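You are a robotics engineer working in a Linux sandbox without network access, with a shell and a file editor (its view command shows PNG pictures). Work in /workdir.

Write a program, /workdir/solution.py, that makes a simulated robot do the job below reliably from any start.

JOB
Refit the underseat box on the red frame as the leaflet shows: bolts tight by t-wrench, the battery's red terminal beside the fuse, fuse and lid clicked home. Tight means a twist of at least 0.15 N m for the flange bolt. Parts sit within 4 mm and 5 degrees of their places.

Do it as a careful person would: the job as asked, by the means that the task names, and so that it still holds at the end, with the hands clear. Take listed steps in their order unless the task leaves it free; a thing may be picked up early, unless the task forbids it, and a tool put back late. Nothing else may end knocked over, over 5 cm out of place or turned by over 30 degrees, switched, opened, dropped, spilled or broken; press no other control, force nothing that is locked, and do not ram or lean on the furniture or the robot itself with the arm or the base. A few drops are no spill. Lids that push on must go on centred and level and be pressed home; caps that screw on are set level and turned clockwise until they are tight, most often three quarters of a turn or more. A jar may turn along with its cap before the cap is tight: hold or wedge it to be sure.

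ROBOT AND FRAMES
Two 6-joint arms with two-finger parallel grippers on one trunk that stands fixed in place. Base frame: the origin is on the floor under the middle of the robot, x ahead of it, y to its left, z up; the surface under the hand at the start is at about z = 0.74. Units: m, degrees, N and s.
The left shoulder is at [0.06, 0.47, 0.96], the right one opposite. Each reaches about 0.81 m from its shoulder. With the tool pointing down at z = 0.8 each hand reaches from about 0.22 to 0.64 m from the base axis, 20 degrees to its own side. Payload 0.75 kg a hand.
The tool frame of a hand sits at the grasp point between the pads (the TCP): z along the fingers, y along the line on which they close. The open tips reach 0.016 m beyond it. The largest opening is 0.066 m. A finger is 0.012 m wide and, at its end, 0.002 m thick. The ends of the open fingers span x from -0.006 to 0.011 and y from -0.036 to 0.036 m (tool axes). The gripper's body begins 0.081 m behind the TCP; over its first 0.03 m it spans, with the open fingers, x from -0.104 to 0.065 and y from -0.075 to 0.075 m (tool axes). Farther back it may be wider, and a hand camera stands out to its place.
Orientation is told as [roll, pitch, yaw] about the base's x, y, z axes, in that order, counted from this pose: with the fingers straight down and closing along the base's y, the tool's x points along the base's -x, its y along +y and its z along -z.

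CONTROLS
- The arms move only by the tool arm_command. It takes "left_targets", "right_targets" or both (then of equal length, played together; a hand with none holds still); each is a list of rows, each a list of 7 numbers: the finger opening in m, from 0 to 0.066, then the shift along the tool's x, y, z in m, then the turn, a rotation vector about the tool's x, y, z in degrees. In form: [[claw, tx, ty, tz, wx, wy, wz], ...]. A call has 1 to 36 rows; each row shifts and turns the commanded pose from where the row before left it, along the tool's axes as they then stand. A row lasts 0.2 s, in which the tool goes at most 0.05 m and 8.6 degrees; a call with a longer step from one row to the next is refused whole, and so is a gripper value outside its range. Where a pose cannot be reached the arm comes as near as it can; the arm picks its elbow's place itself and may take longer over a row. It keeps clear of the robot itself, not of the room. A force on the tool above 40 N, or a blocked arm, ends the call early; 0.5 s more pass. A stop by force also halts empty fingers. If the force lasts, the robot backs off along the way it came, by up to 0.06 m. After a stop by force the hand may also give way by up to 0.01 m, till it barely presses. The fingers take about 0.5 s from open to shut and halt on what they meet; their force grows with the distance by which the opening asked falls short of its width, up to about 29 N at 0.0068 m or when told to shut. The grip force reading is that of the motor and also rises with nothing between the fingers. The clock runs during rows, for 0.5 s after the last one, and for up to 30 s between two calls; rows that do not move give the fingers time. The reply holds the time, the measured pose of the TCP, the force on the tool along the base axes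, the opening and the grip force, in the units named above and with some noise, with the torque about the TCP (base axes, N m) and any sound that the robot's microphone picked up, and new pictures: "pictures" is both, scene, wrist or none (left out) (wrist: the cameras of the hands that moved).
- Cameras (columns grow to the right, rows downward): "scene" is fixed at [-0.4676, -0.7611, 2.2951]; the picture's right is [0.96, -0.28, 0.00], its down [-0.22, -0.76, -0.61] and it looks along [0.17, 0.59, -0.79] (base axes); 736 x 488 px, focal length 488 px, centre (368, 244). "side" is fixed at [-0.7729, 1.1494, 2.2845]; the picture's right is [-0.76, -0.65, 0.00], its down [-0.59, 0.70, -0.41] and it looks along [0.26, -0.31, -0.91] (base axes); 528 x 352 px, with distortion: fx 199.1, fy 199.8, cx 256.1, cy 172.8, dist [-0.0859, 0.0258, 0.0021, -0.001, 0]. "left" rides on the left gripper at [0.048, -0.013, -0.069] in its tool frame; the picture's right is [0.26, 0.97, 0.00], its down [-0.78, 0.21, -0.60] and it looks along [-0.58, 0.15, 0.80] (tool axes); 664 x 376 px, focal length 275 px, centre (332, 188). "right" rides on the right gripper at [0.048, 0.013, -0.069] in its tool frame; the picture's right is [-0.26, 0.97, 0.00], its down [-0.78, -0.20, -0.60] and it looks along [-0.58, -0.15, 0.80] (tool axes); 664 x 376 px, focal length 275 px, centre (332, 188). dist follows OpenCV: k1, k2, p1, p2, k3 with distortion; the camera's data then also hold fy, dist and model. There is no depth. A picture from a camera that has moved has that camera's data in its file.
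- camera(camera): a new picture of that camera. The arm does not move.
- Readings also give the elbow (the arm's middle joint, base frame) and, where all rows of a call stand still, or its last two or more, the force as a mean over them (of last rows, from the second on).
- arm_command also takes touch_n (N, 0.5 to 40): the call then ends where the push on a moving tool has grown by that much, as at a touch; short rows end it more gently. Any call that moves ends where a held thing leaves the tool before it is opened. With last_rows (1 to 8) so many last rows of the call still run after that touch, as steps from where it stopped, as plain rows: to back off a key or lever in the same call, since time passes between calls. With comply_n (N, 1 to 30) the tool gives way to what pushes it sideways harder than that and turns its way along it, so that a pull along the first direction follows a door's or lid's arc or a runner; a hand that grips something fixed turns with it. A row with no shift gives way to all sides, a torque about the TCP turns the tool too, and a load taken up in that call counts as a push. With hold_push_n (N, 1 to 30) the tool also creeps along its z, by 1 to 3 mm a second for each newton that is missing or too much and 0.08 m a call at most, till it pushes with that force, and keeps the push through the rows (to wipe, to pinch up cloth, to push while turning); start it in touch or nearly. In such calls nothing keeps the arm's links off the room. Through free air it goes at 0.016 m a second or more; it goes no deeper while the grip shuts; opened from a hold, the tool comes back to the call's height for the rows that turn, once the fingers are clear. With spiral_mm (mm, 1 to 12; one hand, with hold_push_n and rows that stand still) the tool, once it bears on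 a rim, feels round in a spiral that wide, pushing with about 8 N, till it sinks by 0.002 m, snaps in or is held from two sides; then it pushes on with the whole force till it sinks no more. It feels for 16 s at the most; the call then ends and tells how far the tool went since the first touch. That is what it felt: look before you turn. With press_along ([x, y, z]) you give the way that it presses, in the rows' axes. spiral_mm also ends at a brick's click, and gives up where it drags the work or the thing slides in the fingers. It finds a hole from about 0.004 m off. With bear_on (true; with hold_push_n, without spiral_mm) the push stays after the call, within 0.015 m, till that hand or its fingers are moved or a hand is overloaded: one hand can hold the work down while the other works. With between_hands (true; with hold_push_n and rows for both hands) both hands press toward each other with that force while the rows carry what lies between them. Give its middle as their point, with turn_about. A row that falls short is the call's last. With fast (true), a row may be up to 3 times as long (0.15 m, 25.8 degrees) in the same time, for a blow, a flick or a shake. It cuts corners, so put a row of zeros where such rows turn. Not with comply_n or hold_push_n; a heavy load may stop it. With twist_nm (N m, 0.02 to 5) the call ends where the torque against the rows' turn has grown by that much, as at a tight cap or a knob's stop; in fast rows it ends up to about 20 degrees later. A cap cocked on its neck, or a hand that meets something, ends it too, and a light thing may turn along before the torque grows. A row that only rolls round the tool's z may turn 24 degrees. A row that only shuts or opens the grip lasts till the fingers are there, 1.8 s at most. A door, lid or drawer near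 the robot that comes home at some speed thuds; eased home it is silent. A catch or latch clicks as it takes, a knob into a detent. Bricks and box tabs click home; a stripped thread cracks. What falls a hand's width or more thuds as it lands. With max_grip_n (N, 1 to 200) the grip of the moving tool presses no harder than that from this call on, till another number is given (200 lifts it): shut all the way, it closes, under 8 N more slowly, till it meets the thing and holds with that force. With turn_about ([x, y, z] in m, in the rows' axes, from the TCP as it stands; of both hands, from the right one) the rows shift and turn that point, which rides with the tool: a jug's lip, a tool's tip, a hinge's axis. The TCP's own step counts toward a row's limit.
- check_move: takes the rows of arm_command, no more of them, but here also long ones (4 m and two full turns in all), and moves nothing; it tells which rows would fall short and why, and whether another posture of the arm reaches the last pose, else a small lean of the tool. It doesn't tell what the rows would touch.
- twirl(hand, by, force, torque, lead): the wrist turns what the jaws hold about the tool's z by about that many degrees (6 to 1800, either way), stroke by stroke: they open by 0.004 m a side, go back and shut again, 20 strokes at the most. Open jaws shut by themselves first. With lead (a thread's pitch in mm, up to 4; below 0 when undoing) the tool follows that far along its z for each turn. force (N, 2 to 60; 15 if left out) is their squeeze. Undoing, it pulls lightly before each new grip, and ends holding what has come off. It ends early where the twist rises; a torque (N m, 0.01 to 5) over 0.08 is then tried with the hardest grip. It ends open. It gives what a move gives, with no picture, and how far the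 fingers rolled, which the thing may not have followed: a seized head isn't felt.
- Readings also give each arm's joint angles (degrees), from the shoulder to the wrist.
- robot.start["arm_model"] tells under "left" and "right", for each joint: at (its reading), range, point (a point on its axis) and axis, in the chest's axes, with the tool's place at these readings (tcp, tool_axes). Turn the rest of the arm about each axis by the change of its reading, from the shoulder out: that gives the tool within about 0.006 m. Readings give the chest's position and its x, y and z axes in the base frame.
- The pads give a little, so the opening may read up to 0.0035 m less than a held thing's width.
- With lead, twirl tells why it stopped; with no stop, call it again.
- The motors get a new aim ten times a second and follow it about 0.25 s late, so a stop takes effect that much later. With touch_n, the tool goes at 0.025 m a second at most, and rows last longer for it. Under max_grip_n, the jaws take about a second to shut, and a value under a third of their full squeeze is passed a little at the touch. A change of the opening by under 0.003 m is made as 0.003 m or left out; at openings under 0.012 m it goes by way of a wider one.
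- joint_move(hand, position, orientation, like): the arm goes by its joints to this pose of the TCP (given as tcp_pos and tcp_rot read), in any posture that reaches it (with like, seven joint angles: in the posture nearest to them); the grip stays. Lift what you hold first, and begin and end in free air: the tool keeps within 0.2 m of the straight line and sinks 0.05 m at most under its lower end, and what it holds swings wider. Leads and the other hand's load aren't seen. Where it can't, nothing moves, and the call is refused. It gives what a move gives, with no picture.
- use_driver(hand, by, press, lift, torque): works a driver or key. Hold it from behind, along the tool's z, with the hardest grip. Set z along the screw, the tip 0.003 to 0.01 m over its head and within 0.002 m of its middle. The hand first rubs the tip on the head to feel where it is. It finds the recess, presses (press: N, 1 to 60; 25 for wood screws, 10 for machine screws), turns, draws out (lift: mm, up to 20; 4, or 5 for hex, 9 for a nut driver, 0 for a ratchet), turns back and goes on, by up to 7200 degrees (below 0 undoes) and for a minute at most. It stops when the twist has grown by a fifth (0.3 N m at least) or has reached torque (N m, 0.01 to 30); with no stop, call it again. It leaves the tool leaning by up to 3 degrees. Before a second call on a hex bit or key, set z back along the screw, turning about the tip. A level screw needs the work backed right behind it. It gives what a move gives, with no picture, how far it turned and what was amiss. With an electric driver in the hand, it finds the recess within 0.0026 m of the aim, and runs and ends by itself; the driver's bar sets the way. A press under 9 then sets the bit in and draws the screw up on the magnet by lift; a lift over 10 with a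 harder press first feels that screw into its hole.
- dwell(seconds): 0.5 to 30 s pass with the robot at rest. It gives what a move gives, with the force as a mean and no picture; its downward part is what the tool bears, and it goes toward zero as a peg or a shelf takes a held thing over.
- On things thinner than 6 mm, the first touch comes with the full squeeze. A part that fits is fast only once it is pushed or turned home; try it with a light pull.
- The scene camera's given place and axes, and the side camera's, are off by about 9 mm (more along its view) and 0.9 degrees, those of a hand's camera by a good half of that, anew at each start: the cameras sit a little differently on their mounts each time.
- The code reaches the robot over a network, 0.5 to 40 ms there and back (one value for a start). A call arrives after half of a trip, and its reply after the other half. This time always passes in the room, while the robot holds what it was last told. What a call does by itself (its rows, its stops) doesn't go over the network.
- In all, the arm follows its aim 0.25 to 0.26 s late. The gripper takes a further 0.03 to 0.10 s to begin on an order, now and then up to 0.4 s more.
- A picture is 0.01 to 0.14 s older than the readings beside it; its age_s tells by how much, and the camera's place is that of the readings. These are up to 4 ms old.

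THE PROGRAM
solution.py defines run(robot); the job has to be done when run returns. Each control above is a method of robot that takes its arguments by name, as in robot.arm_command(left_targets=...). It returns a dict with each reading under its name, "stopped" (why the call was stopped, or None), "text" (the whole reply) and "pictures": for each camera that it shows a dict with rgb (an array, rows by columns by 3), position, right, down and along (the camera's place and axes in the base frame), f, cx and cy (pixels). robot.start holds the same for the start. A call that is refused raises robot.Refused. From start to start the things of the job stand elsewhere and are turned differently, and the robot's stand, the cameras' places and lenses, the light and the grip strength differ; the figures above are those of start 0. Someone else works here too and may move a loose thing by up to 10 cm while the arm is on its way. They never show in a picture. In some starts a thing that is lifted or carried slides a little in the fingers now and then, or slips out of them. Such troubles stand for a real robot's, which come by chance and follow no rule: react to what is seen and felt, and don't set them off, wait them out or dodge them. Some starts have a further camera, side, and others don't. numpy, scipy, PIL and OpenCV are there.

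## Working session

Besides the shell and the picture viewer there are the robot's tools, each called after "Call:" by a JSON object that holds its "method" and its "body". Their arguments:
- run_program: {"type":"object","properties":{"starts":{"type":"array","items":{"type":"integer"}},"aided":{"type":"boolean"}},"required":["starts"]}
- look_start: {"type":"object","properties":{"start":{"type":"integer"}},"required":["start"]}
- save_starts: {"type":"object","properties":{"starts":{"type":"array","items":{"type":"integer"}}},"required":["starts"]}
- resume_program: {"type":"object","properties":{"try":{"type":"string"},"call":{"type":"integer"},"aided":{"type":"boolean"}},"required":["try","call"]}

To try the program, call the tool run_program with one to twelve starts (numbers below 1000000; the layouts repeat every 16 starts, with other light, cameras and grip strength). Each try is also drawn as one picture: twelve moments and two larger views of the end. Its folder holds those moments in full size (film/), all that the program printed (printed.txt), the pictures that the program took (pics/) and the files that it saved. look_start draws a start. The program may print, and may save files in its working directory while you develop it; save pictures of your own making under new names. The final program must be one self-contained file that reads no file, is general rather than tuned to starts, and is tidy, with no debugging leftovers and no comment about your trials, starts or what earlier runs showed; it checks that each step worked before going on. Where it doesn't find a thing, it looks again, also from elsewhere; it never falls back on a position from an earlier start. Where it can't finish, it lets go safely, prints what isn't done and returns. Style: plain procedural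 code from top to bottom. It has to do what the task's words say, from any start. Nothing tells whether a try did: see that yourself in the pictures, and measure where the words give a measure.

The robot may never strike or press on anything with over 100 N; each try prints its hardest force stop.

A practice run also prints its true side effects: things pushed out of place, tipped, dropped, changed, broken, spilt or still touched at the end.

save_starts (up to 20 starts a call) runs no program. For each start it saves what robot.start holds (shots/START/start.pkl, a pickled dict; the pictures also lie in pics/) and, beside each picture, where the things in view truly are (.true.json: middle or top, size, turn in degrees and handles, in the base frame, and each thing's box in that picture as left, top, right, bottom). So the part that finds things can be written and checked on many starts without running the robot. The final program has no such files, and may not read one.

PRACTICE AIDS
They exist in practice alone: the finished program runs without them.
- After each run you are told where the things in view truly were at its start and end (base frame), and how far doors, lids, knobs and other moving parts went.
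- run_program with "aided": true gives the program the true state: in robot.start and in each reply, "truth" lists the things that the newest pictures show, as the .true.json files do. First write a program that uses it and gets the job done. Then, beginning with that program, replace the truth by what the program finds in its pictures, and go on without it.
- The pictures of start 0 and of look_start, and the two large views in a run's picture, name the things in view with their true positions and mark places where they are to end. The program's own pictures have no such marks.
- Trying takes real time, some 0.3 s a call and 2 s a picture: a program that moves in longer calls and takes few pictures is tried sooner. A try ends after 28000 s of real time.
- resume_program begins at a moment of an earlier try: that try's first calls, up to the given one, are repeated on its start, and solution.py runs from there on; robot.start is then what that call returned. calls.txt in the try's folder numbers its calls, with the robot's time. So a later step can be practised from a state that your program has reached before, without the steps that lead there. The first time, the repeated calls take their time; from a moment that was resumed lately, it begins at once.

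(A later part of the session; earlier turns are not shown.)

```bash
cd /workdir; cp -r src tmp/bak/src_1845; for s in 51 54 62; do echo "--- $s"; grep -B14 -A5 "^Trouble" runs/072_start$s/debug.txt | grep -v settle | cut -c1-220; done
```

```text
--- 51
   slid [-0.03  0.03  0.  ] [-0.3  4.8  0.6] tilt 0.4 az 35.7 yaw 0.4 11.31169331383734
   hold battery [ 0.  -0.4  1.1] tilt 0.7 az 105.0 yaw -0.4 0.44 0.0389 tilt 1 | TRUE off [ 0.9 -0.5 -3. ] yaw -84 tilt 0
   hold battery [-0.7 -2.5 -1.4] tilt 1.4 az 61.8 yaw -0.4 0.45 0.0389 tilt 2 | TRUE off [-0.9  0.1 -3.9] yaw -90 tilt 0
   enter 0 0 0 [-0.   1.9 27.6] tilt 0.6 az -122.8 yaw -0.1 | TRUE off [-1.  -0.7 -3.7] yaw -89 tilt 2
   hold battery [ 0.9 -0.   0.3] tilt 0.6 az -178.7 yaw -0.3 0.48 0.0389 tilt 1 | TRUE off [-0.9 -0.8 -3.5] yaw -89 tilt 1
   enter -0.6 0 0 [ 1.1  4.2 26.3] tilt 0.7 az -99.3 yaw -0.7 | TRUE off [-0.9 -1.  -4. ] yaw -90 tilt 3
   hold battery [-1.1  0.9 -0.2] tilt 1.1 az -47.0 yaw -0.1 0.47 0.0389 tilt 1 | TRUE off [-0.6 -0.5 -4.2] yaw -90 tilt 3
   lowered 0.002 [ 0.3  6.6 21.2] tilt 1.9 az -71.0 yaw -0.8 | TRUE off [-2.3  0.3 -4.2] yaw -90 tilt 9
   fitted [1.  0.4 6.7] tilt 4.2 az -85.7 yaw -2.1 0.27 | TRUE off [ -4.4  -1.1 -10.7] yaw -90 tilt 17
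 ['traced', 'fit_battery']
Trouble: the battery does not sit in its well
   box [493.2  50.3 753.5] tilt 0.3 az -1.5 yaw -90.1 0.49 | TRUE off [-0.5 -0.7  1.7] yaw -90 tilt 0
   fitted [0.2 3.2 7.5] tilt 7.4 az -92.0 yaw -0.0 0.35 | TRUE off [ -4.8   0.3 -10.6] yaw -90 tilt 17
   see battery [497.  160.7 765.8] tilt 7.2 az 178.1 yaw -90.1 0.33 | TRUE off [ -4.4  -1.1 -10.2] yaw -90 tilt 17
   pre battery left [486.8 161.  847.4] tilt 160.8 az -0.7 yaw -180.0 [-0.8  0.6 -0.1] 0.29 | TRUE off [ -5.2  -0.4 -10.3] yaw -90 tilt 17
   hold battery [-0.7  0.1 -0.5] tilt 1.0 az -12.8 yaw 0.3 0.29 0.0389 tilt 7 | TRUE off [ -5.5  -1.1 -11.7] yaw -90 tilt 17
   hold battery [ 2.4 -0.   0.8] tilt 1.6 az 178.4 yaw 0.2 0.29 0.0389 tilt 2 | TRUE off [-6.6 -2.3 -9.8] yaw -89 tilt 9
   enter 0 0 0 [ 2.   0.4 25.9] tilt 0.4 az -155.3 yaw 0.3 | TRUE off [-6.  -1.5 -9.9] yaw -90 tilt 10
   lowered 0.002 [ 3.4  0.6 13.6] tilt 0.5 az -122.8 yaw -0.0 | TRUE off [ -7.1  -2.  -10.2] yaw -90 tilt 12
   fitted [-0.4  1.8  6.5] tilt 5.6 az -97.1 yaw 0.9 0.3 | TRUE off [ -5.7   0.2 -12.5] yaw -90 tilt 17
 ['traced', 'fit_battery']
Trouble: the battery does not sit in its well
   box [493.7  50.  753.5] tilt 0.3 az -5.4 yaw -90.0 0.5 | TRUE off [-0.  -1.   1.7] yaw -90 tilt 0
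   fitted [-3.7  4.5  7.5] tilt 8.1 az -81.9 yaw 0.3 0.4 | TRUE off [ -4.5   1.7 -11.7] yaw -90 tilt 17
   see battery [499.1 163.9 765.4] tilt 7.9 az -172.9 yaw -91.1 0.3 | TRUE off [ -3.8   0.2 -11.6] yaw -90 tilt 17
   pre battery left [485.2 161.  846.1] tilt 168.0 az 48.0 yaw -2.4 [-0.3  0.  -0. ] 0.35 | TRUE off [ -4.3   0.3 -11.7] yaw -90 tilt 17
--- 54
   box at 0.135 [  0.    0.3 135.4] tilt 0.2 az 25.2 yaw 0.1 strain 11.987798666863204
   hold box [-0.3 -0.   0.1] tilt 0.1 az -135.1 yaw 0.2 0.4 0.0041 tilt 0 | TRUE off [0.1 0.4 2.8] yaw -90 tilt 0
   box at 0.122 [  0.5   0.1 122.7] tilt 0.2 az 8.2 yaw 0.0 strain 11.981848230815308
   hold box [ 0.5  0.4 -0.9] tilt 0.3 az 128.5 yaw -0.1 0.44 0.0041 tilt 0 | TRUE off [ 1.  -0.3  1.9] yaw -90 tilt 0
   box at 0.075 [ 1.3 -0.3 76. ] tilt 0.1 az 158.4 yaw -0.0 strain 12.006835209779288
   hold box [-0.3 -0.1  0.3] tilt 0.3 az 154.2 yaw 0.1 0.47 0.0041 tilt 0 | TRUE off [0.6 1.2 2.1] yaw -90 tilt 0
   box at 0.045 [-0.4  0.6 46.7] tilt 0.0 az -42.8 yaw -0.1 strain 12.077484272076962
   box at 0.025 [-0.8 -0.4 26.1] tilt 0.2 az 9.6 yaw 0.0 [-7.1, -8.1, -7.5]
   box at 0.006 [-0.6  0.7  8.7] tilt 0.3 az 10.3 yaw -0.2 [-1.7, 0.4, -5.9]
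   [182 arm_command] stopped in row 2 (right hand): the force on the tool passed its limit at 40 N (the readings are from after the stop); the commanded pose is now the measured one
 ['traced', 'fit_box', 'lower_box', 'let_go', 'follow', 'send']
Trouble: the right arm was stopped in row 2 (right hand): the force on the tool passed its limit at 40 N (the readings are from after the stop); the commanded pose is now the measured one
   see box [546.5   0.8 754.2] tilt 0.2 az 26.8 yaw -90.1 0.48 | TRUE off [0.7 0.9 2.4] yaw -90 tilt 0
   see battery [635.6 254.7 739.9] tilt 0.2 az 156.0 yaw -92.0 0.47 | TRUE off [ 1.5  0.8 -3.7] yaw -92 tilt 0
== step 2 lining up the box call 195 t 433.8 cpu 100 pics 78 18:05:33
   ring [ 0.9 -0.3 -0.6] 0.49
   ring [ 1.  -0.7 -0.7] 0.53
--- 62
   see battery [639.6 102.8 740.1] tilt 0.6 az 167.2 yaw 13.0 0.5 | TRUE off [ 0.2 -0.1 -3.6] yaw 13 tilt 0
   pre bolt 4 left [379.1  76.2 760.1] tilt 148.9 az 16.1 yaw -163.9 [-0.3 -0.5 -0.1] 0.26 | TRUE off [-0.9 -0.9  0.5] yaw 78 tilt 100
   put down bolt 4 [282.  -10.6 747.8] tilt 106.0 az -80.0 yaw 100.0
   see bolt 4 [282.9 -13.3 746.9] tilt 104.6 az -82.5 yaw 33.1 0.48 | TRUE off [-0.1  0.1 -0. ] yaw -18 tilt 107
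   pre bolt 4 right [284.3 -24.  755.8] tilt 130.4 az 97.5 yaw -82.5 [1.  0.8 0.1] 0.36 | TRUE off [0.8 1.  0.1] yaw -18 tilt 107
   hold bolt 4 [-0.5  0.8 -0.1] tilt 5.9 az -139.9 yaw -0.3 0.4 0.0125 tilt 100 | TRUE off [1.4 0.4 0.7] yaw -12 tilt 103
   hold bolt 4 [-0.2 -0.4 -0.4] tilt 3.9 az 66.5 yaw -0.1 0.47 0.0125 tilt 4 | TRUE off [ 1.5  0.3 -1.5] yaw 117 tilt 4
   [560 arm_command] stopped in row 6 (right hand): the force on the tool passed its limit at 40 N (the readings are from after the stop); the commanded pose is now the measured one
 ['traced', 'start_bolt', 'enter', 'line', 'follow', 'send']
Trouble: the right arm was stopped in row 6 (right hand): the force on the tool passed its limit at 40 N (the readings are from after the stop); the commanded pose is now the measured one
   put down bolt 4 [ 562.6 -442.3  747.8] tilt 106.0 az 180.0 yaw -0.0
   ring [-0.6 -1.7  0.6] 0.54
   see bolt 4 [ 561.2 -442.5  747.3] tilt 103.3 az -175.3 yaw -61.6 0.57 | TRUE off [ 0.7 -0.5  0.4] yaw -113 tilt 107
   pre bolt 4 right [ 549.5 -443.5  755.5] tilt 124.7 az 4.7 yaw -175.3 [-2.7 -0.3 -0.5] 0.39 | TRUE off [-2.1 -0.8 -0.1] yaw -113 tilt 107
 ['traced', 'start_bolt', 'fetch', 'take', 'check_hold']
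Trouble: the bolt 4 is not well in the hand
   put down bolt 4 [ 558.4 -443.1  747.2] tilt 103.2 az -176.1 yaw 4.4
   ring [-0.8 -1.8  0.4] 0.55
   see bolt 4 [ 563.1 -445.7  747. ] tilt 102.7 az 179.7 yaw -69.6 0.58 | TRUE off [-0.4  0.3  0.1] yaw -117 tilt 107
   pre bolt 4 right [ 553.5 -445.7  756.9] tilt 137.3 az -0.3 yaw 179.7 [-1.5 -0.3 -0.1] 0.33 | TRUE off [-1.9 -0.  -0. ] yaw -117 tilt 107
```

```bash
cd /workdir; for s in 51 52 54 56 58 60 62 89; do echo "--- $s"; sed -n '/== step 11/,/== step 12/p' runs/072_start$s/debug.txt | grep -v settle | cut -c1-170; done
```

```text
--- 51
== step 11 the wrench back in its stand call 1451 t 2969.3 cpu 302 pics 392 18:29:19
   pass right 108
   wrench [361.3   0.9 935.7] tilt 0.9 az -90.5 yaw 118.9 0.4 | TRUE off [ 0.3 -0.3 -1.3] yaw -61 tilt 1
   wrench [360.1   1.2 939.1] tilt 0.7 az -87.3 yaw 119.0 0.39 | TRUE off [-0.9  0.2  1.1] yaw -61 tilt 1
   wrench [392.7 544.4 864. ] tilt 2.0 az -79.7 yaw 165.6 0.4 | TRUE off [ 0.2 -0.4  1. ] yaw -13 tilt 2
   watch [ 0.1 -0.2 -0.1] 0.36 [np.float64(0.437)]
   wrench [393.3 539.4 816. ] tilt 0.7 az 81.8 yaw 165.5 0.38 | TRUE off [-0.6 -0.7 -2.1] yaw -13 tilt 1
   enter 0 0 0 [ 0.6  1.2 39.9] tilt 0.3 az -122.1 yaw 0.1 | TRUE off [-0.4 -0.1  0.7] yaw -13 tilt 0
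   in stand [1.6 1.1 0.9] tilt 0.0 az -7.2 yaw 0.2 | TRUE off [-0.6 -0.   0.7] yaw -13 tilt 0
   wrench [394.9 538.7 752.7] tilt 0.6 az -68.0 yaw 166.1 0.48 | TRUE off [ 1.2 -1.1  4.7] yaw -13 tilt 0
== step 12 the battery call 1495 t 3067.6 cpu 308 pics 405 18:30:03
--- 52
== step 11 the wrench back in its stand call 1243 t 2706.9 cpu 358 pics 325 18:29:07
   pass right 108
   wrench [359.6  -2.7 935.6] tilt 0.3 az -130.9 yaw -59.2 0.37 | TRUE off [0.3 0.  0.6] yaw 121 tilt 0
   wrench [359.9  -3.8 938.9] tilt 0.6 az -158.7 yaw -59.3 0.37 | TRUE off [ 0.2 -1.1  2.9] yaw 121 tilt 1
   wrench [440.4 446.8 862.1] tilt 3.1 az -52.4 yaw 4.7 0.36 | TRUE off [ 1.1  0.2 -0. ] yaw -176 tilt 3
   wrench [440.4 446.8 862.1] tilt 3.1 az -52.4 yaw 4.7 0.36 | TRUE off [ 1.1  0.2 -0. ] yaw -176 tilt 3
   watch [0.8 0.2 0.6] 0.34 [np.float64(0.356)]
   wrench [443.6 440.7 820.2] tilt 0.3 az -41.9 yaw 4.8 0.46 | TRUE off [-0.1  0.4 -0.8] yaw -176 tilt 0
   enter 0 0 0 [-0.1 -0.1 40.9] tilt 0.1 az 53.9 yaw 0.0 | TRUE off [ 0.1  0.2 -0. ] yaw -176 tilt 0
   in stand [-0.9 -0.6  0.9] tilt 0.1 az -6.3 yaw -0.2 | TRUE off [ 0.3 -0.5 -0. ] yaw -176 tilt 0
   wrench [444.8 439.5 755.2] tilt 2.6 az -29.2 yaw 5.9 0.46 | TRUE off [ 4.1 -1.3  7.1] yaw -176 tilt 0
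== step 12 the battery call 1286 t 2805.3 cpu 367 pics 338 18:29:55
--- 54
== step 11 the wrench back in its stand call 1261 t 2639.8 cpu 279 pics 330 18:26:32
   pass right 120
   wrench [359.1  -1.3 938. ] tilt 0.1 az 179.1 yaw 104.1 0.37 | TRUE off [1.  0.7 0. ] yaw 105 tilt 0
   wrench [358.6  -0.9 935.5] tilt 1.6 az 78.3 yaw 104.1 0.37 | TRUE off [ 1.1  3.4 -3.5] yaw 105 tilt 0
   wrench [445.5 490.5 868. ] tilt 1.9 az -34.1 yaw -177.5 0.42 | TRUE off [1.8 0.9 0.9] yaw -177 tilt 2
   watch [ 0.4  0.1 -0.2] 0.31 [np.float64(0.38)]
   wrench [444.5 490.5 816.6] tilt 0.2 az -135.4 yaw -177.2 0.49 | TRUE off [ 0.2  1.2 -1.4] yaw -176 tilt 1
   enter 0 0 0 [ 1.6  0.3 41.4] tilt 0.3 az 162.5 yaw 0.2 | TRUE off [0.9 1.2 1.3] yaw -176 tilt 0
   in stand [1.4 0.6 1.6] tilt 0.5 az -7.1 yaw 0.2 | TRUE off [0.1 1.  1.4] yaw -176 tilt 1
   wrench [444.8 490.  755.4] tilt 1.3 az -38.7 yaw -177.3 0.42 | TRUE off [ 2.2 -1.1  7.4] yaw -176 tilt 0
== step 12 the battery call 1303 t 2731.9 cpu 284 pics 343 18:27:09
--- 56
== step 11 the wrench back in its stand call 1496 t 3203.7 cpu 341 pics 393 18:31:47
   pass right 56
   wrench [360.3   0.3 937.5] tilt 1.3 az -150.5 yaw 22.0 0.42 | TRUE off [-0.3  1.4 -0.5] yaw -158 tilt 2
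   wrench [360.8   0.1 937.6] tilt 1.2 az -144.6 yaw 21.9 0.49 | TRUE off [ 0.4  1.1 -0.4] yaw -158 tilt 2
   wrench [343.1 493.7 864.8] tilt 0.5 az 74.9 yaw 30.7 0.36 | TRUE off [0.3 1.5 0.8] yaw -149 tilt 1
   watch [-3.   2.5  0.6] 0.35 [np.float64(0.374)]
   wrench [343.9 491.9 817.6] tilt 1.5 az -65.0 yaw 30.9 0.45 | TRUE off [0.8 0.  0.6] yaw -149 tilt 1
   enter 0 0 0 [-0.4 -0.3 40.6] tilt 0.1 az -47.3 yaw -0.1 | TRUE off [-0.   0.5  0.4] yaw -149 tilt 1
   in stand [-1.5 -0.9  1. ] tilt 0.3 az -41.3 yaw 0.1 | TRUE off [-0.4 -0.5  0.9] yaw -149 tilt 0
   wrench [343.9 491.  748.4] tilt 1.0 az -18.2 yaw 33.0 0.45 | TRUE off [0.3 0.6 0.4] yaw -149 tilt 0
== step 12 the battery call 1535 t 3284.5 cpu 347 pics 406 18:32:27
--- 58
== step 11 the wrench back in its stand call 2103 t 4088.1 cpu 435 pics 571 18:38:49
   pass right 116
   wrench [359.7   0.9 940.5] tilt 0.2 az 10.5 yaw -46.3 0.35 | TRUE off [0.1 1.9 1.5] yaw 134 tilt 2
   wrench [361.3   0.5 937.3] tilt 0.9 az -12.1 yaw -46.3 0.39 | TRUE off [ 2.5  1.2 -1.7] yaw 134 tilt 2
   wrench [346.4 393.7 864. ] tilt 0.9 az -82.0 yaw -9.5 0.45 | TRUE off [ 2.6  1.4 -2.1] yaw 170 tilt 1
   watch [ 0.3 -0.1 -0.2] 0.35 [np.float64(0.291)]
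   wrench [346.6 390.8 821.9] tilt 0.3 az -70.5 yaw -9.5 0.47 | TRUE off [2.7 1.4 0.9] yaw 170 tilt 1
   enter 0 0 0 [-1.1  0.4 40.6] tilt 0.1 az -73.7 yaw 0.1 | TRUE off [ 2.3  0.9 -3.5] yaw 170 tilt 0
   in stand [-1.6  0.3  1.3] tilt 0.2 az -173.4 yaw 0.0 | TRUE off [ 2.5  0.1 -3.7] yaw 170 tilt 0
   wrench [347.  389.3 752.6] tilt 1.2 az -47.9 yaw -10.0 0.4 | TRUE off [ 4.2 -2.9  4.6] yaw 170 tilt 0
== step 12 the battery call 2145 t 4177.2 cpu 440 pics 584 18:39:24
--- 60
== step 11 the wrench back in its stand call 1359 t 2941.5 cpu 381 pics 351 18:31:01
   pass right 92
   wrench [360.1  -4.2 935.2] tilt 0.0 az -31.3 yaw 134.2 0.37 | TRUE off [ 0.1 -0.2 -0.8] yaw -46 tilt 0
   wrench [360.5  -4.8 938.7] tilt 0.5 az -135.3 yaw 134.2 0.45 | TRUE off [-0.1 -1.4  1.7] yaw -46 tilt 1
   wrench [442.2 543.5 864.4] tilt 0.6 az -9.2 yaw -178.8 0.4 | TRUE off [1.1 0.3 2.4] yaw 1 tilt 0
   watch [ 0.8 -0.3 -0.3] 0.34 [np.float64(0.483)]
   wrench [443.7 540.1 816.2] tilt 0.2 az 132.3 yaw -178.7 0.45 | TRUE off [0.5 0.4 0.2] yaw 1 tilt 0
   enter 0 0 0 [ 0.2  0.8 40.6] tilt 0.3 az -123.8 yaw -0.1 | TRUE off [1.  0.2 1.6] yaw 1 tilt 0
   in stand [-0.8  2.1  2.3] tilt 0.4 az -112.7 yaw 0.3 | TRUE off [1.  0.2 2.4] yaw 1 tilt 0
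   wrench [445.1 540.5 748.4] tilt 0.4 az -133.8 yaw -178.8 0.53 | TRUE off [-0.4  1.1  0.4] yaw 1 tilt 0
== step 12 the battery call 1400 t 3027.4 cpu 387 pics 364 18:31:46
--- 62
== step 11 the wrench back in its stand call 1305 t 2816.4 cpu 319 pics 354 18:28:08
   pass right 100
   wrench [362.3  -1.2 933.6] tilt 1.1 az 176.9 yaw 136.6 0.36 | TRUE off [ 0.7 -1.1 -1.4] yaw 136 tilt 1
   wrench [361.5  -1.3 935.4] tilt 1.1 az 177.0 yaw 136.5 0.39 | TRUE off [-0.1 -0.2  0.4] yaw 136 tilt 1
   wrench [392.4 344.4 864.3] tilt 3.9 az -58.7 yaw 179.8 0.39 | TRUE off [ 0.3 -1.4  1.1] yaw 179 tilt 4
   wrench [392.7 344.4 864.2] tilt 3.8 az -63.2 yaw 179.4 0.39 | TRUE off [ 0.1 -1.4  1. ] yaw 179 tilt 4
   watch [0.7 1.3 1.2] 0.33 [np.float64(0.237)]
   wrench [393.7 339.7 817.3] tilt 0.5 az 24.0 yaw 179.3 0.42 | TRUE off [ 0.4 -1.   0.3] yaw 179 tilt 0
   enter 0 0 0 [ 1.2  0.5 40.3] tilt 0.3 az -122.2 yaw -0.1 | TRUE off [-0.2 -1.   0.2] yaw 179 tilt 0
   in stand [0.9 0.8 1.3] tilt 0.3 az -45.9 yaw 0.1 | TRUE off [-0.4 -1.3  1.2] yaw 180 tilt 1
   wrench [394.8 338.  754.4] tilt 1.5 az -40.2 yaw 179.8 0.41 | TRUE off [ 2.5 -3.4  6.4] yaw 180 tilt 0
== step 12 the battery call 1347 t 2913.8 cpu 327 pics 367 18:28:53
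--- 89
== step 11 the wrench back in its stand call 1566 t 3344.7 cpu 436 pics 406 18:34:31
   pass right 56
   wrench [346.2 -19.5 924.5] tilt 8.1 az 57.5 yaw 53.2 0.41 | TRUE off [ 0.4 -0.7 -1.4] yaw 53 tilt 8
   wrench [346.4 -19.4 924.8] tilt 8.0 az 58.1 yaw 53.4 0.41 | TRUE off [ 0.4 -0.7 -1. ] yaw 53 tilt 8
   wrench [346.2 -18.9 925.4] tilt 8.2 az 60.7 yaw 53.4 0.48 | TRUE off [-1.1  0.3 -1.5] yaw 53 tilt 8
   wrench [295.2 388.2 866.6] tilt 0.9 az -92.3 yaw 24.3 0.4 | TRUE off [ 0.2 -1.1  0.6] yaw 24 tilt 0
   watch [0.7 0.8 0.5] 0.33 [np.float64(0.273)]
   wrench [294.1 390.5 816.7] tilt 0.1 az 85.6 yaw 24.5 0.43 | TRUE off [-0.8 -1.4 -0.3] yaw 24 tilt 0
   enter 0 0 0 [-0.5  0.  40.8] tilt 0.1 az -58.8 yaw 0.1 | TRUE off [ 0.  -1.9  0.8] yaw 24 tilt 0
   in stand [-0.5  0.4  0.8] tilt 0.2 az -74.7 yaw -0.1 | TRUE off [-0.1 -1.7  0.8] yaw 24 tilt 0
   wrench [294.4 389.  753.1] tilt 1.6 az -82.2 yaw 22.6 0.42 | TRUE off [ 0.7 -4.3  5. ] yaw 24 tilt 0
== step 12 the battery call 1606 t 3436.6 cpu 445 pics 419 18:35:14
```

```bash
cd /workdir; grep -n "^== step\|^Trouble" runs/072_start58/debug.txt | cut -c1-150; awk '/== step 9/,/== step 11/' runs/072_start58/debug.txt | grep -v "settle\|stroke" | cut -c1-190 | awk '!/^   wrench/ || NR<0 {print}' | head -120
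```

```text
1:== step 0 finding the things call 3 t 2.5 cpu 1 pics 0 17:57:29
16:== step 1 the box on the frame call 104 t 238.7 cpu 81 pics 48 18:03:22
39:== step 2 lining up the box call 172 t 395.1 cpu 105 pics 73 18:05:29
78:== step 3 starting bolt 1 call 362 t 797.7 cpu 113 pics 124 18:07:52
106:== step 4 starting bolt 2 call 455 t 1042.9 cpu 180 pics 147 18:12:13
125:== step 5 starting bolt 3 call 511 t 1174.7 cpu 213 pics 164 18:14:28
138:Trouble: a straight move is out of reach of the right arm
155:== step 6 starting bolt 4 call 600 t 1415.0 cpu 280 pics 190 18:17:59
179:== step 7 tightening bolt 1 call 683 t 1615.2 cpu 325 pics 210 18:19:56
274:== step 8 tightening bolt 2 call 973 t 2124.9 cpu 344 pics 280 18:23:50
359:== step 9 tightening bolt 3 call 1211 t 2559.2 cpu 361 pics 333 18:27:06
443:Trouble: the wrench seems to have slid in the fingers
483:== step 10 tightening bolt 4 call 1575 t 3251.3 cpu 394 pics 429 18:32:27
549:Trouble: the wrench does not go in
656:== step 11 the wrench back in its stand call 2103 t 4088.1 cpu 435 pics 571 18:38:49
668:== step 12 the battery call 2145 t 4177.2 cpu 440 pics 584 18:39:24
690:== step 13 the fuse call 2222 t 4332.1 cpu 461 pics 610 18:40:29
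711:== step 14 the lid call 2285 t 4474.3 cpu 493 pics 624 18:41:38
731:== step -1 end call 2341 t 4573.4 cpu 506 pics 636 18:42:18
== step 9 tightening bolt 3 call 1211 t 2559.2 cpu 361 pics 333 18:27:06
   pass left 65
   sweep -34.15515191675903 97.84484808324098
   feel 1 [ 2.8 -1.7  7.5] tilt 1.4 az 140.7 yaw 0.0 | TRUE off [ 1.8 -0.6  1.1] yaw 62 tilt 1
   watch [-0.1 -0.3 -0. ] 0.15 [np.float64(0.181)]
   enter 0 0 0 [ 1.  -0.8  1.2] tilt 0.7 az 138.1 yaw 0.1 | TRUE off [ 2.1 -0.2  0.9] yaw 92 tilt 0
   lifted [-24.   -1.1  -0.1] tilt 0.1 az -81.9 yaw 0.2
   feel 1 [ 1.7 -1.9  6.8] tilt 0.9 az 101.9 yaw 0.3 | TRUE off [ 2.2 -0.7  0.5] yaw -126 tilt 0
   watch [-0.1  2.9 -2.2] 0.22 [np.float64(0.2)]
   enter 0 0 0 [ 2.6 -3.5  7.4] tilt 1.7 az 107.0 yaw 0.2 | TRUE off [ 2.2 -0.7  1.1] yaw -97 tilt 1
   enter -0.6 0 0 [ 2.  -3.6  7.1] tilt 1.7 az 103.8 yaw 0.2 | TRUE off [-1.7  0.8  0.8] yaw -97 tilt 1
   enter -0.6 -1.0 0 [ 0.6 -3.5  7.1] tilt 1.6 az 102.0 yaw 0.0 | TRUE off [-1.8  0.5  0.8] yaw -96 tilt 0
   enter -0.6 1.0 0 [ 2.4 -3.1  7. ] tilt 1.6 az 100.6 yaw 0.0 | TRUE off [-2.   0.3  0.7] yaw -96 tilt 0
   enter -0.3 0 8 [ 1.5 -3.1  7.3] tilt 2.0 az 113.7 yaw 7.8 | TRUE off [-1.6 -0.2  1. ] yaw -88 tilt 0
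   enter -0.3 0 -8 [ 0.8 -2.8  7. ] tilt 1.6 az 102.6 yaw -7.9 | TRUE off [-2.5  0.7  0.7] yaw -104 tilt 1
   enter -0.3 0 19 [ 1.9 -3.1  6.9] tilt 1.7 az 118.3 yaw 19.0 | TRUE off [-3.  -0.9  0.6] yaw -77 tilt 1
   enter -0.3 0 -19 [ 0.6 -2.7  7.2] tilt 1.5 az 87.7 yaw -19.2 | TRUE off [-1.5  1.1  0.9] yaw -115 tilt 0
 ['traced', 'tighten', 'engage', 'enter', 'check_socket']
Trouble: the wrench seems to have slid in the fingers
   pass right 65
   pass left 65
   sweep -34.15515191675903 97.84484808324098
   feel 1 [ 1.  -5.6 10.8] tilt 2.2 az 88.7 yaw 0.1 | TRUE off [2.7 0.5 4.5] yaw -66 tilt 0
   watch [ 0.7  0.4 -0.9] 0.16 [np.float64(0.199)]
   enter 0 0 0 [ 0.3 -0.6 -0.1] tilt 0.2 az 105.7 yaw 0.1 | TRUE off [ 1.9 -0.1  1.6] yaw -36 tilt 0
   lifted [-25.    0.1   0.1] tilt 0.1 az -156.5 yaw -0.2
   feel 1 [ 0.3 -0.8  5.2] tilt 0.5 az 104.8 yaw -0.0 | TRUE off [ 2.1 -1.4 -0.1] yaw -130 tilt 0
   feel -2 [ 1.1 -1.7  5.1] tilt 1.1 az 91.0 yaw 0.2 | TRUE off [ 1.7 -0.8 -0.2] yaw -129 tilt 1
   watch [-1.6 -0.2  1.4] 0.16 [np.float64(0.176)]
   enter 0 0 0 [ 0.6 -2.1  1.3] tilt 0.7 az 84.1 yaw -0.2 | TRUE off [ 3. -1.  3.] yaw -100 tilt 0
   [1562 arm_command] stopped in row 7 (right hand): the torque grew by the amount asked; the commanded pose is now the measured one
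   pulled False 33 55 0.009 [0.08, 0.0, 0.1]
   tight? 1 30
   lifted [-24.    0.3  -0.4] tilt 0.1 az 36.5 yaw -0.1
== step 10 tightening bolt 4 call 1575 t 3251.3 cpu 394 pics 429 18:32:27
   sweep -53.30865239646231 96.6913476035377
   feel 1 [ 3.1 -1.7  8.6] tilt 1.2 az 162.7 yaw -0.3 | TRUE off [ 2.9 -0.3  2.8] yaw -129 tilt 0
   watch [ 1.8 -0.   2.3] 0.12 [np.float64(0.271)]
   enter 0 0 0 [ 3.3 -1.2  7.8] tilt 1.4 az 154.1 yaw 0.1 | TRUE off [ 4.4 -1.4  1. ] yaw -159 tilt 0
   enter -0.6 0 0 [3.3 0.1 7.9] tilt 1.8 az 151.3 yaw 0.3 | TRUE off [ 4.6 -1.   1.1] yaw -159 tilt 0
   enter -0.6 -1.0 0 [ 3.  -2.7  8. ] tilt 1.5 az 149.5 yaw -0.1 | TRUE off [ 4.7 -0.7  1.1] yaw -159 tilt 0
   enter -0.6 1.0 0 [3.8 0.1 8.1] tilt 1.6 az 147.8 yaw 0.0 | TRUE off [ 6.2 -1.7  1.2] yaw -159 tilt 1
   enter -0.3 0 8 [ 3.1 -0.9  8. ] tilt 1.6 az 154.8 yaw 8.0 | TRUE off [ 4.  -1.2  1.2] yaw -151 tilt 0
   enter -0.3 0 -8 [ 2.4 -0.5  8. ] tilt 1.4 az 142.7 yaw -7.8 | TRUE off [ 3.6 -1.6  1.2] yaw -167 tilt 0
   enter -0.3 0 19 [ 2.9 -0.2  8.1] tilt 1.6 az 169.0 yaw 19.2 | TRUE off [ 5.6 -0.2  1.3] yaw -140 tilt 1
   enter -0.3 0 -19 [ 2.  -1.3  7.8] tilt 1.4 az 119.3 yaw -19.0 | TRUE off [ 3.7 -1.8  1. ] yaw -178 tilt 0
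   enter 1.1 -0.0 0 [ 4.1 -1.7  8.1] tilt 1.5 az 147.1 yaw -0.0 | TRUE off [ 5.4 -2.3  1.3] yaw -159 tilt 0
   enter -1.1 -0.0 0 [ 1.5 -0.8  8.3] tilt 1.5 az 149.5 yaw -0.1 | TRUE off [ 4.5 -1.4  1.5] yaw -160 tilt 0
   enter 0.5 -1.0 0 [ 3.1 -1.4  8.3] tilt 1.7 az 156.6 yaw 0.3 | TRUE off [ 4.1 -1.7  1.4] yaw -159 tilt 0
   enter 0.6 1.0 0 [4.7 2.1 8.5] tilt 1.7 az 165.1 yaw 0.5 | TRUE off [ 4.2 -1.2  1.7] yaw -159 tilt 1
   enter -2.0 -0.0 0 [ 2.2 -0.2  8.3] tilt 1.8 az 156.7 yaw -0.1 | TRUE off [ 4.5 -0.9  1.5] yaw -159 tilt 0
   enter -1.2 -1.6 0 [ 1.5 -2.5  8.7] tilt 1.9 az 155.9 yaw 0.2 | TRUE off [ 4.6 -1.3  1.8] yaw -158 tilt 1
   enter 0.4 -1.9 0 [ 3.8 -2.5  8.7] tilt 1.7 az 166.5 yaw 0.4 | TRUE off [ 4.  -1.9  1.9] yaw -158 tilt 2
   enter 1.8 -0.9 0 [ 6.4 -3.2  8.7] tilt 1.6 az 153.6 yaw -0.0 | TRUE off [ 4.8 -1.1  1.8] yaw -158 tilt 2
   enter 1.8 0.9 0 [6.4 0.6 8.9] tilt 1.6 az 160.7 yaw 0.4 | TRUE off [ 4.5 -0.9  2.1] yaw -157 tilt 3
   enter 0.4 1.9 0 [5.  0.5 9. ] tilt 1.7 az 160.5 yaw 0.1 | TRUE off [ 4.1 -1.5  2.2] yaw -157 tilt 3
   enter -1.2 1.6 0 [3.6 1.1 8.9] tilt 1.7 az 147.6 yaw -0.2 | TRUE off [ 4.6 -0.8  2.1] yaw -156 tilt 3
 ['traced', 'tighten', 'engage', 'enter']
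Trouble: the wrench does not go in
   pass right 65
   pass left 65
   sweep -53.30865239646231 96.6913476035377
   feel 1 [ 2.8 -1.3  7.2] tilt 1.1 az 162.0 yaw -0.0 | TRUE off [ 2.5 -0.1  1.4] yaw -129 tilt 0
   watch [-0.7 -0.8  1.9] 0.14 [np.float64(0.25)]
   enter 0 0 0 [ 3.5 -1.8  8.1] tilt 1.5 az 153.8 yaw -0.1 | TRUE off [ 0.7 -0.9  1.3] yaw -160 tilt 2
   enter -0.6 0 0 [0.1 0.2 1. ] tilt 0.6 az 173.5 yaw -0.2 | TRUE off [ 1.2 -0.6  1.2] yaw -160 tilt 1
   lifted [-24.6  -0.9   0.1] tilt 0.2 az -62.4 yaw 0.1
   feel 1 [3.  0.1 8.2] tilt 1.3 az -175.9 yaw 0.2 | TRUE off [4.2 0.6 1.7] yaw -168 tilt 1
   watch [ 0.7  0.4 -0.9] 0.11 [np.float64(0.235)]
   enter 0 0 0 [ 3.3 -1.   7.8] tilt 1.2 az -160.2 yaw -0.4 | TRUE off [3.3 1.2 0.3] yaw -139 tilt 0
   enter -0.6 0 0 [ 1.6 -0.5  8. ] tilt 1.3 az -161.1 yaw -0.3 | TRUE off [3.7 0.4 0.5] yaw -139 tilt 1
   enter -0.6 -1.0 0 [ 2.5 -1.6  7.9] tilt 1.4 az -151.1 yaw -0.4 | TRUE off [3.3 1.  0.4] yaw -139 tilt 1
   enter -0.6 1.0 0 [1.9 0.8 8. ] tilt 1.4 az -162.9 yaw -0.2 | TRUE off [2.8 0.5 0.5] yaw -139 tilt 1
   enter -0.3 0 8 [ 1.3 -0.4  1. ] tilt 0.4 az -175.6 yaw 7.8 | TRUE off [1.9 0.5 0.5] yaw -132 tilt 1
   pulled True 55 55 0.0086 [-0.03, 0.09, 0.24]
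   tight? 0 55
   pulled True 46 46 0.0086 [0.01, -0.07, 0.13]
   tight? 0 101
   lifted [-25.8   0.3  -0.1] tilt 0.1 az 167.7 yaw -0.1
   feel 1 [-2.   1.7  9.2] tilt 0.8 az -46.9 yaw 0.1 | TRUE off [ 1.5 -1.7  1.7] yaw 33 tilt 0
   watch [ 0.  -0.5  1. ] 0.15 [np.float64(0.261)]
   enter 0 0 0 [-0.3  1.1  0.6] tilt 0.5 az -100.3 yaw 0.2 | TRUE off [ 2.6 -0.5  0. ] yaw 63 tilt 1
   [2087 arm_command] stopped in row 6 (right hand): the torque grew by the amount asked; the commanded pose is now the measured one
   pulled False 29 55 0.009 [0.11, 0.01, 0.16]
   tight? 1 25
   lifted [-25.3  -1.1  -0.2] tilt 0.2 az -164.7 yaw -0.0
== step 11 the wrench back in its stand call 2103 t 4088.1 cpu 435 pics 571 18:38:49
```

```bash
cd /workdir; for s in 52 89; do echo "--- $s"; grep -B7 -A3 "^Trouble" runs/072_start$s/debug.txt | grep -v settle | cut -c1-200; done; echo; for f in runs/06[1-9]*/debug.txt runs/07*/debug.txt; do awk '/== step .* the battery/,/== step .* the fuse/' $f | grep "enter\|lowered\|fitted" | sed 's/tilt [0-9.]* az.*TRUE//; s/   //' | tr '\n' ';' | cut -c1-330; echo; done | grep -v '^$' | sed 's/  */ /g' | awk '{print}' | grep -o "enter [^;]*;[^;]*;" | sed 's/off \[[^]]*\]//g' | awk -F'[][]' '{split($2,a," "); print a[3], $0}' | sort -n | tail -22
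```

```text
--- 52
   see box [ 698.7 -453.4  739.5] tilt 0.5 az -83.0 yaw -177.6 0.52 | TRUE off [-0.2 -1.9  1.6] yaw -178 tilt 0
   pre box right [ 672.3 -354.7  834.9] tilt 149.9 az -10.1 yaw -0.9 [-1.2 -1.  -0.1] 0.63 | TRUE off [-1.6 -2.9  1.6] yaw -178 tilt 0
   slid [-0.04 -0.04  0.  ] [ 0.1 -7.4 -0.2] tilt 0.7 az -42.0 yaw -1.0 11.322961028534973
   hold box [ -4.7 -11.  -11.1] tilt 6.4 az 89.1 yaw 2.7 0.6 0.0038 tilt 7 | TRUE off [-0.6 -1.8  2.1] yaw -176 tilt 7
 ['traced', 'fit_box', 'lower_box', 'fetch', 'go_above', 'travel']
Trouble: there is no free way for the right arm
   put down box [ 405.  -386.4  740. ] tilt 0.0 az 0.0 yaw 0.0
   see box [ 405.1 -388.   739.6] tilt 0.1 az 114.5 yaw -0.3 0.53 | TRUE off [ 0.1 -0.9  1.8] yaw 0 tilt 0
   pre box right [ 423.3 -488.3  836.6] tilt 169.2 az 150.5 yaw 174.8 [ 0.1  0.2 -0.2] 0.54 | TRUE off [ 0.2 -0.2  1.6] yaw 0 tilt 0
--
   turned [ 0.4  0.3 -0.5] tilt 0.2 az 124.6 yaw -130.3 | TRUE off [ 0.1  0.3 -1.6] yaw 49 tilt 0
   started [-0.2 -0.3  1.8] tilt 2.1 az -9.0 yaw -10.7 0.38 | TRUE off [-0.6 -0.3  0.6] yaw 49 tilt 0
== step 4 starting bolt 2 call 306 t 719.2 cpu 174 pics 110 18:09:49
   ring [1.6 0.1 1. ] 0.51
   see bolt 2 [383.8 184.1 747.1] tilt 104.2 az -46.2 yaw 66.3 0.54 | TRUE off [-0.5  0.4  0.2] yaw 22 tilt 106
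   pre bolt 2 left [378.9 189.2 752.7] tilt 134.2 az -46.2 yaw -46.2 [ 0.2 -0.5 -0. ] 0.28 | TRUE off [-0.3 -0.   0.2] yaw 22 tilt 106
 ['traced', 'start_bolt', 'fetch', 'take', 'pinch', 'line']
Trouble: a straight move is out of reach of the left arm
   ring [1.4 0.  1. ] 0.52
   see bolt 2 [383.4 184.2 747.5] tilt 104.3 az -41.6 yaw 72.4 0.5 | TRUE off [-1.   0.5  0.6] yaw 22 tilt 106
   pre bolt 2 left [380.9 186.4 756.9] tilt 134.3 az -41.6 yaw 138.4 [ 0.8 -0.  -0. ] 0.23 | TRUE off [-0.1  0.5  0.6] yaw 22 tilt 106
--
   see lid [633.2 342.  740.2] tilt 0.3 az 157.2 yaw -94.5 0.45 | TRUE off [0.2 0.1 0.2] yaw -94 tilt 0
   pre lid left [624.  321.7 760.9] tilt 154.7 az -4.7 yaw -4.4 [ 0.1 -0.6  0.1] 0.41 | TRUE off [ 0.3 -0.5  0.3] yaw -94 tilt 0
   hold lid [ 0.2 -0.3 -0.1] tilt 0.7 az 137.2 yaw 0.3 0.5 0.0111 tilt 1 | TRUE off [ 0.2 -0.3  0. ] yaw -94 tilt 0
   [1461 arm_command] stopped in row 19 (left hand): the held thing left the tool; the commanded pose is now the measured one
 ['traced', 'fit_lid', 'fetch', 'go_above', 'travel', 'follow', 'send']
Trouble: the left arm was stopped in row 19 (left hand): the held thing left the tool; the commanded pose is now the measured one
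   box [544.5 -49.7 754.9] tilt 0.1 az 10.1 yaw -89.9 0.35 | TRUE off [-0.4  0.3  3.1] yaw -90 tilt 0
   found lid [602.4  89.8 868.8] tilt 10.0 az -128.3 yaw -94.4 0.49
   see lid [602.5  90.  868.4] tilt 9.9 az -128.0 yaw -94.3 0.49 | TRUE off [ 0.5 -0.1 -0.7] yaw -95 tilt 9
--- 89
   see bolt 1 [320.9 324.6 749. ] tilt 176.4 az -177.7 yaw -32.5 0.79 | TRUE off [-0.1 -0.4 -0.5] yaw 29 tilt 175
   see lid [444.5 285.2 740.1] tilt 0.1 az -132.2 yaw -90.7 0.46 | TRUE off [-0.5 -0.7  0.1] yaw -90 tilt 0
   pre bolt 1 left [327.5 324.8 755.7] tilt 133.4 az -177.7 yaw 2.3 [-0. -0. -0.] 0.32 | TRUE off [-0.1 -0.5 -0.5] yaw 29 tilt 175
   put down bolt 1 [398.1 453.2 747.8] tilt 106.0 az 140.0 yaw -40.0
 ['traced', 'start_bolt', 'fetch', 'put_down', 'go_above', 'travel']
Trouble: there is no free way for the left arm
   put down bolt 1 [394.9  80.5 872.7] tilt 180.0 az 40.0 yaw -140.0
   ring [1.  0.3 0.2] 0.51
   see bolt 1 [394.3  81.1 873. ] tilt 176.7 az -88.8 yaw -55.3 0.79 | TRUE off [ 0.3 -0.9  0.5] yaw 66 tilt 180
--
   put down bolt 4 [ 413.  -406.4  747.8] tilt 106.0 az 180.0 yaw -0.0
   see bolt 4 [ 411.4 -406.1  747.2] tilt 102.6 az 177.5 yaw -72.6 0.6 | TRUE off [-0.1 -0.1  0.3] yaw 114 tilt 107
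   pre bolt 4 right [ 399.8 -405.5  755.6] tilt 125.4 az -2.5 yaw 177.5 [-2.2 -0.1 -0.3] 0.36 | TRUE off [-2.4 -0.2  0. ] yaw 114 tilt 107
 ['traced', 'start_bolt', 'fetch', 'take', 'check_hold']
Trouble: the bolt 4 is not well in the hand
   put down bolt 4 [ 458.1 -450.2  747.8] tilt 106.0 az -160.0 yaw 20.0
   ring [ 0.  -0.6  0.3] 0.48
   see bolt 4 [ 461.9 -444.1  747. ] tilt 106.7 az -153.9 yaw -35.5 0.6 | TRUE off [ 0.4 -0.9  0.1] yaw 142 tilt 107
   pre bolt 4 right [ 452.  -449.   755.5] tilt 128.3 az 26.1 yaw -153.9 [-1.5 -0.3 -0.1] 0.38 | TRUE off [-1.2 -1.2 -0. ] yaw 142 tilt 107
   hold bolt 4 [ 0.7 -0.  -0.7] tilt 6.2 az 177.6 yaw 0.0 0.4 0.0126 tilt 101 | TRUE off [-0.5 -0.6 -0.2] yaw 136 tilt 103
 ['traced', 'start_bolt', 'fetch', 'check_hold']
Trouble: the bolt 4 is not well in the hand
   put down bolt 4 [ 413.3 -643.7  747.8] tilt 106.0 az 0.0 yaw 180.0
   ring [ 0.  -0.4  0.3] 0.48
   see bolt 4 [ 414.4 -639.5  746.4] tilt 105.6 az -3.4 yaw 112.8 0.54 | TRUE off [-0.1 -0.5 -0.5] yaw -69 tilt 107

24.5 enter 0 0 0 [ 0.3 0.3 24.5]  yaw -90 tilt 0;lowered 0.002 [0.5 0.1 4.2]  yaw -90 tilt 0;
24.5 enter 0 0 0 [-1.2 -0.2 24.5]  yaw -90 tilt 1;lowered 0.008 [-1.1 -1. 8.2]  yaw -90 tilt 1;
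24.8 enter 0 0 0 [-0.3 -0.2 24.8]  yaw -90 tilt 0;lowered 0.008 [ 0.9 -0.7 10.5]  yaw -90 tilt 0;
24.8 enter 0 0 0 [-1.2 -0.9 24.8]  yaw -90 tilt 3;lowered 0.002 [-1.6 -1.5 2. ]  yaw -90 tilt 2;
25.1 enter 0 0 0 [-1.4 -0.7 25.1]  yaw -90 tilt 3;lowered 0.002 [-1.7 -1.7 2.5]  yaw -89 tilt 3;
25.2 enter 0 0 0 [ 1. -0.2 25.2]  yaw -90 tilt 0;lowered 0.002 [ 0.7 -0.3 2.8]  yaw -90 tilt 0;
25.2 enter 0 0 0 [ 1.3 0.1 25.2]  yaw -90 tilt 1;lowered 0.002 [ 1.9 -0.4 1.2]  yaw -90 tilt 1;
25.4 enter 0 0 0 [ 0.3 0.7 25.4]  yaw -90 tilt 0;lowered 0.012 [-0.7 0.9 13.1]  yaw -90 tilt 0;
25.7 enter 0 0 0 [-0.9 0.4 25.7]  yaw -90 tilt 2;lowered 0.012 [-1.7 -0.1 12.2]  yaw -90 tilt 2;
25.8 enter 0 0 0 [-0.6 0.1 25.8]  yaw -90 tilt 2;lowered 0.002 [-0.8 -0.1 3.7]  yaw -90 tilt 2;
25.9 enter 0 0 0 [-0.3 1.2 25.9]  yaw -90 tilt 1;lowered 0.002 [-0.1 1.6 4.5]  yaw -90 tilt 1;
26. enter 0 0 0 [-0.1 0.8 26. ]  yaw -90 tilt 0;lowered 0.005 [0.3 0.6 4.6]  yaw -90 tilt 0;
27.2 enter 0 0 0 [-1.2 1.1 27.2]  yaw -89 tilt 3;enter -0.6 0 0 [-1.1 4.2 28.3]  yaw -89 tilt 3;
27.5 enter 0 0 0 [-0.2 0.4 27.5]  yaw -91 tilt 0;enter -0.6 0 0 [ 0.1 -0.8 26.6]  yaw -90 tilt 0;
27.6 enter -0.6 -1.0 0 [-0.9 3.8 27.6]  yaw -90 tilt 3;enter -0.6 1.0 0 [ 3.3 4.5 30.1]  yaw -90 tilt 2;
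27.6 enter 0 0 0 [-0. 1.9 27.6]  yaw -89 tilt 2;enter -0.6 0 0 [ 1.1 4.2 26.3]  yaw -90 tilt 3;
28.3 enter 0 0 0 [ 1.8 0.6 28.3]  yaw -90 tilt 0;enter -0.6 0 0 [-0.3 -1.8 22.9]  yaw -90 tilt 1;
29. enter 0 0 0 [ 0.5 0.8 29. ]  yaw -90 tilt 1;enter -0.6 0 0 [ 2.6 1.7 31.2]  yaw -90 tilt 4;
29.1 enter 0 0 0 [ 0.7 1.4 29.1]  yaw -91 tilt 2;enter -0.6 0 0 [-1.3 -0.9 23.8]  yaw -90 tilt 0;
30.2 enter 0 0 0 [ 2.2 2.1 30.2]  yaw -90 tilt 2;enter -0.6 0 0 [ 1.5 3.7 31.2]  yaw -90 tilt 2;
30.5 enter 0 0 0 [ 2.8 3. 30.5]  yaw -91 tilt 0;enter -0.6 0 0 [ 0.1 -0.7 25.7]  yaw -90 tilt 0;
31.6 enter 0 0 0 [ 1.5 2.7 31.6]  yaw -90 tilt 3;enter -0.6 0 0 [ 0.2 1.8 29.7]  yaw -90 tilt 1;
```

```bash
cd /workdir; grep -h "^   watch" runs/069*/debug.txt runs/07*/debug.txt | sed 's/.*\] \([-0-9.]*\) \[np.float64(\(.*\))\]/\1 \2/' | awk '{b=int($1*20)/20; n[b]++} END{for(k in n) print k, n[k]}' | sort -n; for r in runs/069* runs/070* runs/072*; do echo -n "$r  watch: "; grep -h "^   watch" $r/debug.txt | sed 's/.*\] \([-0-9.]*\) \[np.*/\1/' | head -6 | tr '\n' ' '; echo -n " enters: ";  awk '/== step 7/,/== step 11/' $r/debug.txt | grep -c "^   enter"; done; cat dev/sh.py; sed -n 60,120p dev/off.py
```

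```text
0.05 2
0.1 8
0.15 41
0.2 66
0.25 39
0.3 14
0.35 7
0.4 1
runs/069_start38  watch: 0.23 0.08 0.16 0.24 0.25 0.14  enters: 8
runs/069_start39  watch: 0.25 0.26 0.22 0.21 0.2 0.16  enters: 7
runs/069_start40  watch: 0.24 0.24 0.21 0.26 0.19 0.25  enters: 10
runs/069_start41  watch: 0.22 0.27 0.23 0.15 0.06 0.43  enters: 16
runs/069_start42  watch: 0.26 0.25 0.24 0.21 0.19 0.16  enters: 12
runs/069_start43  watch: 0.26 0.23 0.22 0.22 0.13 0.32  enters: 9
runs/069_start44  watch: 0.15 0.25 0.16 0.18 0.27 0.22  enters: 13
runs/069_start45  watch:  enters: 0
runs/070_start46  watch: 0.27 0.17 0.25 0.21 0.12 0.14  enters: 9
runs/070_start47  watch: 0.24 0.25 0.19 0.22 0.25 0.19  enters: 11
runs/070_start48  watch: 0.27 0.23 0.19 0.23 0.2 0.33  enters: 11
runs/070_start49  watch: 0.28 0.27 0.22 0.24 0.19 0.24  enters: 12
runs/070_start50  watch: 0.26 0.28 0.24 0.26 0.23 0.23  enters: 19
runs/070_start53  watch: 0.22 0.18 0.16 0.19 0.24 0.23  enters: 37
runs/070_start57  watch:  enters: 0
runs/070_start61  watch: 0.23 0.22 0.21 0.24 0.23 0.2  enters: 7
runs/072_start51  watch: 0.2 0.25 0.21 0.23 0.26 0.22  enters: 24
runs/072_start52  watch: 0.25 0.22 0.21 0.25 0.19 0.34  enters: 8
runs/072_start54  watch: 0.17 0.2 0.18 0.25 0.19 0.15  enters: 9
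runs/072_start56  watch: 0.22 0.2 0.23 0.23 0.25 0.21  enters: 12
runs/072_start58  watch: 0.23 0.25 0.27 0.26 0.15 0.22  enters: 53
runs/072_start60  watch: 0.19 0.15 0.24 0.26 0.19 0.3  enters: 10
runs/072_start62  watch: 0.24 0.19 0.18 0.16 0.15 0.33  enters: 5
runs/072_start89  watch: 0.22 0.3 0.28 0.23 0.25 0.25  enters: 13
from off import *
V,L=load(sys.argv[1])
sel=sys.argv[2] if len(sys.argv)>2 else ':'
if ':' in sel: V=eval('V[%s]'%sel)
elif '-' in sel: a,b=map(int,sel.split('-'));V=[v for v in V if a<=v['call']<=b]
else: V=[v for c in sel.split(',') for v in V if v['call']==int(c)]
cols=int(sys.argv[3]) if len(sys.argv)>3 else 3
sc=float(sys.argv[4]) if len(sys.argv)>4 else 0.75
crop=eval(sys.argv[5]) if len(sys.argv)>5 else (0,664,0,376)
sheet([gam(v['rgb'][crop[2]:crop[3],crop[0]:crop[1]]) for v in V],cols,sc,['%d %s'%(v['call'],v['hand'][0]) for v in V])
def fitdims(groups,build,p,spread,steps=(1,0.5,0.25),solids=()):
    "groups: list of [views,T]"
    p=dict(p)
    def sc(p):
        m=build(**p);return np.mean([edge_scores(V,m,T,np.zeros((1,6)),0,solids)[0][0] for V,T in groups])
    for st in steps:
        for g in groups: g[1]=refine(g[0],build(**p),g[1],spread,(1,0,0,0),solids)[0]
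        best=sc(p)
        for k in p:
            for d in(st,-st):
                while True:
                    n=dict(p);n[k]+=d;s=sc(n)
                    if s<=best: break
                    p,best=n,s
        print(p,round(best,4),[desc(g[1]) for g in groups])
    return p
def ortho(v,O,ex,ey,w,h,res):
    W,H=int(w/res),int(h/res);T=v['camera']
    A=np.c_[np.array(ex)*res,np.array(ey)*res,np.array(O)-np.array(ex)*res*(W-1)/2-np.array(ey)*res*(H-1)/2-T[:3,3]]
    return cv2.warpPerspective(v['rgb'],LENS@T[:3,:3].T@A,(W,H),flags=cv2.INTER_CUBIC|cv2.WARP_INVERSE_MAP)
def grid(im,res,step=0.01,c=(0,0),sg=(1,1)):
    im=im.copy();H,W=im.shape[:2]
    us=[[(int(round((k*step-c[ax])*sg[ax]/res+(N-1)/2)),k) for k in range(-200,200)] for ax,N in((0,W),(1,H))]
    for ax,N in((0,W),(1,H)):
        us[ax]=[(u,k) for u,k in us[ax] if 0<=u<N]
        for u,k in us[ax]:
            if k%2==0: cv2.putText(im,str(int(round(k*step*1000))),(u-10,12) if ax==0 else (2,u+4),0,0.35,(0,255,255),1)
    for u,_ in us[0]:
        for w,_ in us[1]: im[w,u]=(0,255,0)
    return im
import builtins
pr=builtins.print
def quiet():
    builtins.print=lambda *a,**k:None;NOW['is']=lambda *a:'';NOW['spy']=lambda *a:''
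def restore(run,name):
    "state at a checkpoint (ck_KK) or failure (fail_N)"
    D=pickle.load(open(rundir(run)+'/'+name+'.pkl','rb'))
    ARM.update(D['arm']);WORLD.clear();WORLD.update(D['world']);PLACE.clear();PLACE.update(D['place']);FITTED.clear();FITTED.update(D['fitted']);NOW.update(D['now']);return D
def topview(x=(0.15,0.8),y=(-0.7,0.7),res=0.001,extra=(),out='/workdir/tmp/a.png'):
    xs,ys=np.arange(x[1],x[0],-res),np.arange(y[1],y[0],-res);im=np.zeros((len(xs),len(ys),3),np.uint8)+30
    for name,bl in WORLD.items():
        for b in bl:
            from scipy.spatial import HalfspaceIntersection
            c=np.linalg.lstsq(b[:3,:3],(b[:3,3]-b[3:,3])/2,rcond=None)[0]
            P=HalfspaceIntersection(b*[1,1,1,-1],c).intersections
            uv=np.int32(np.c_[(y[1]-P[:,1])/res,(x[1]-P[:,0])/res]);cv2.polylines(im,[cv2.convexHull(uv)],True,(int(min(255,80+(P[:,2].max()-0.74)*1500)),200,200))
    for P,col in extra:
        for p in P: cv2.circle(im,(int((y[1]-p[1])/res),int((x[1]-p[0])/res)),1,col,-1)
    cv2.imwrite(out,im[:,:,::-1])
```

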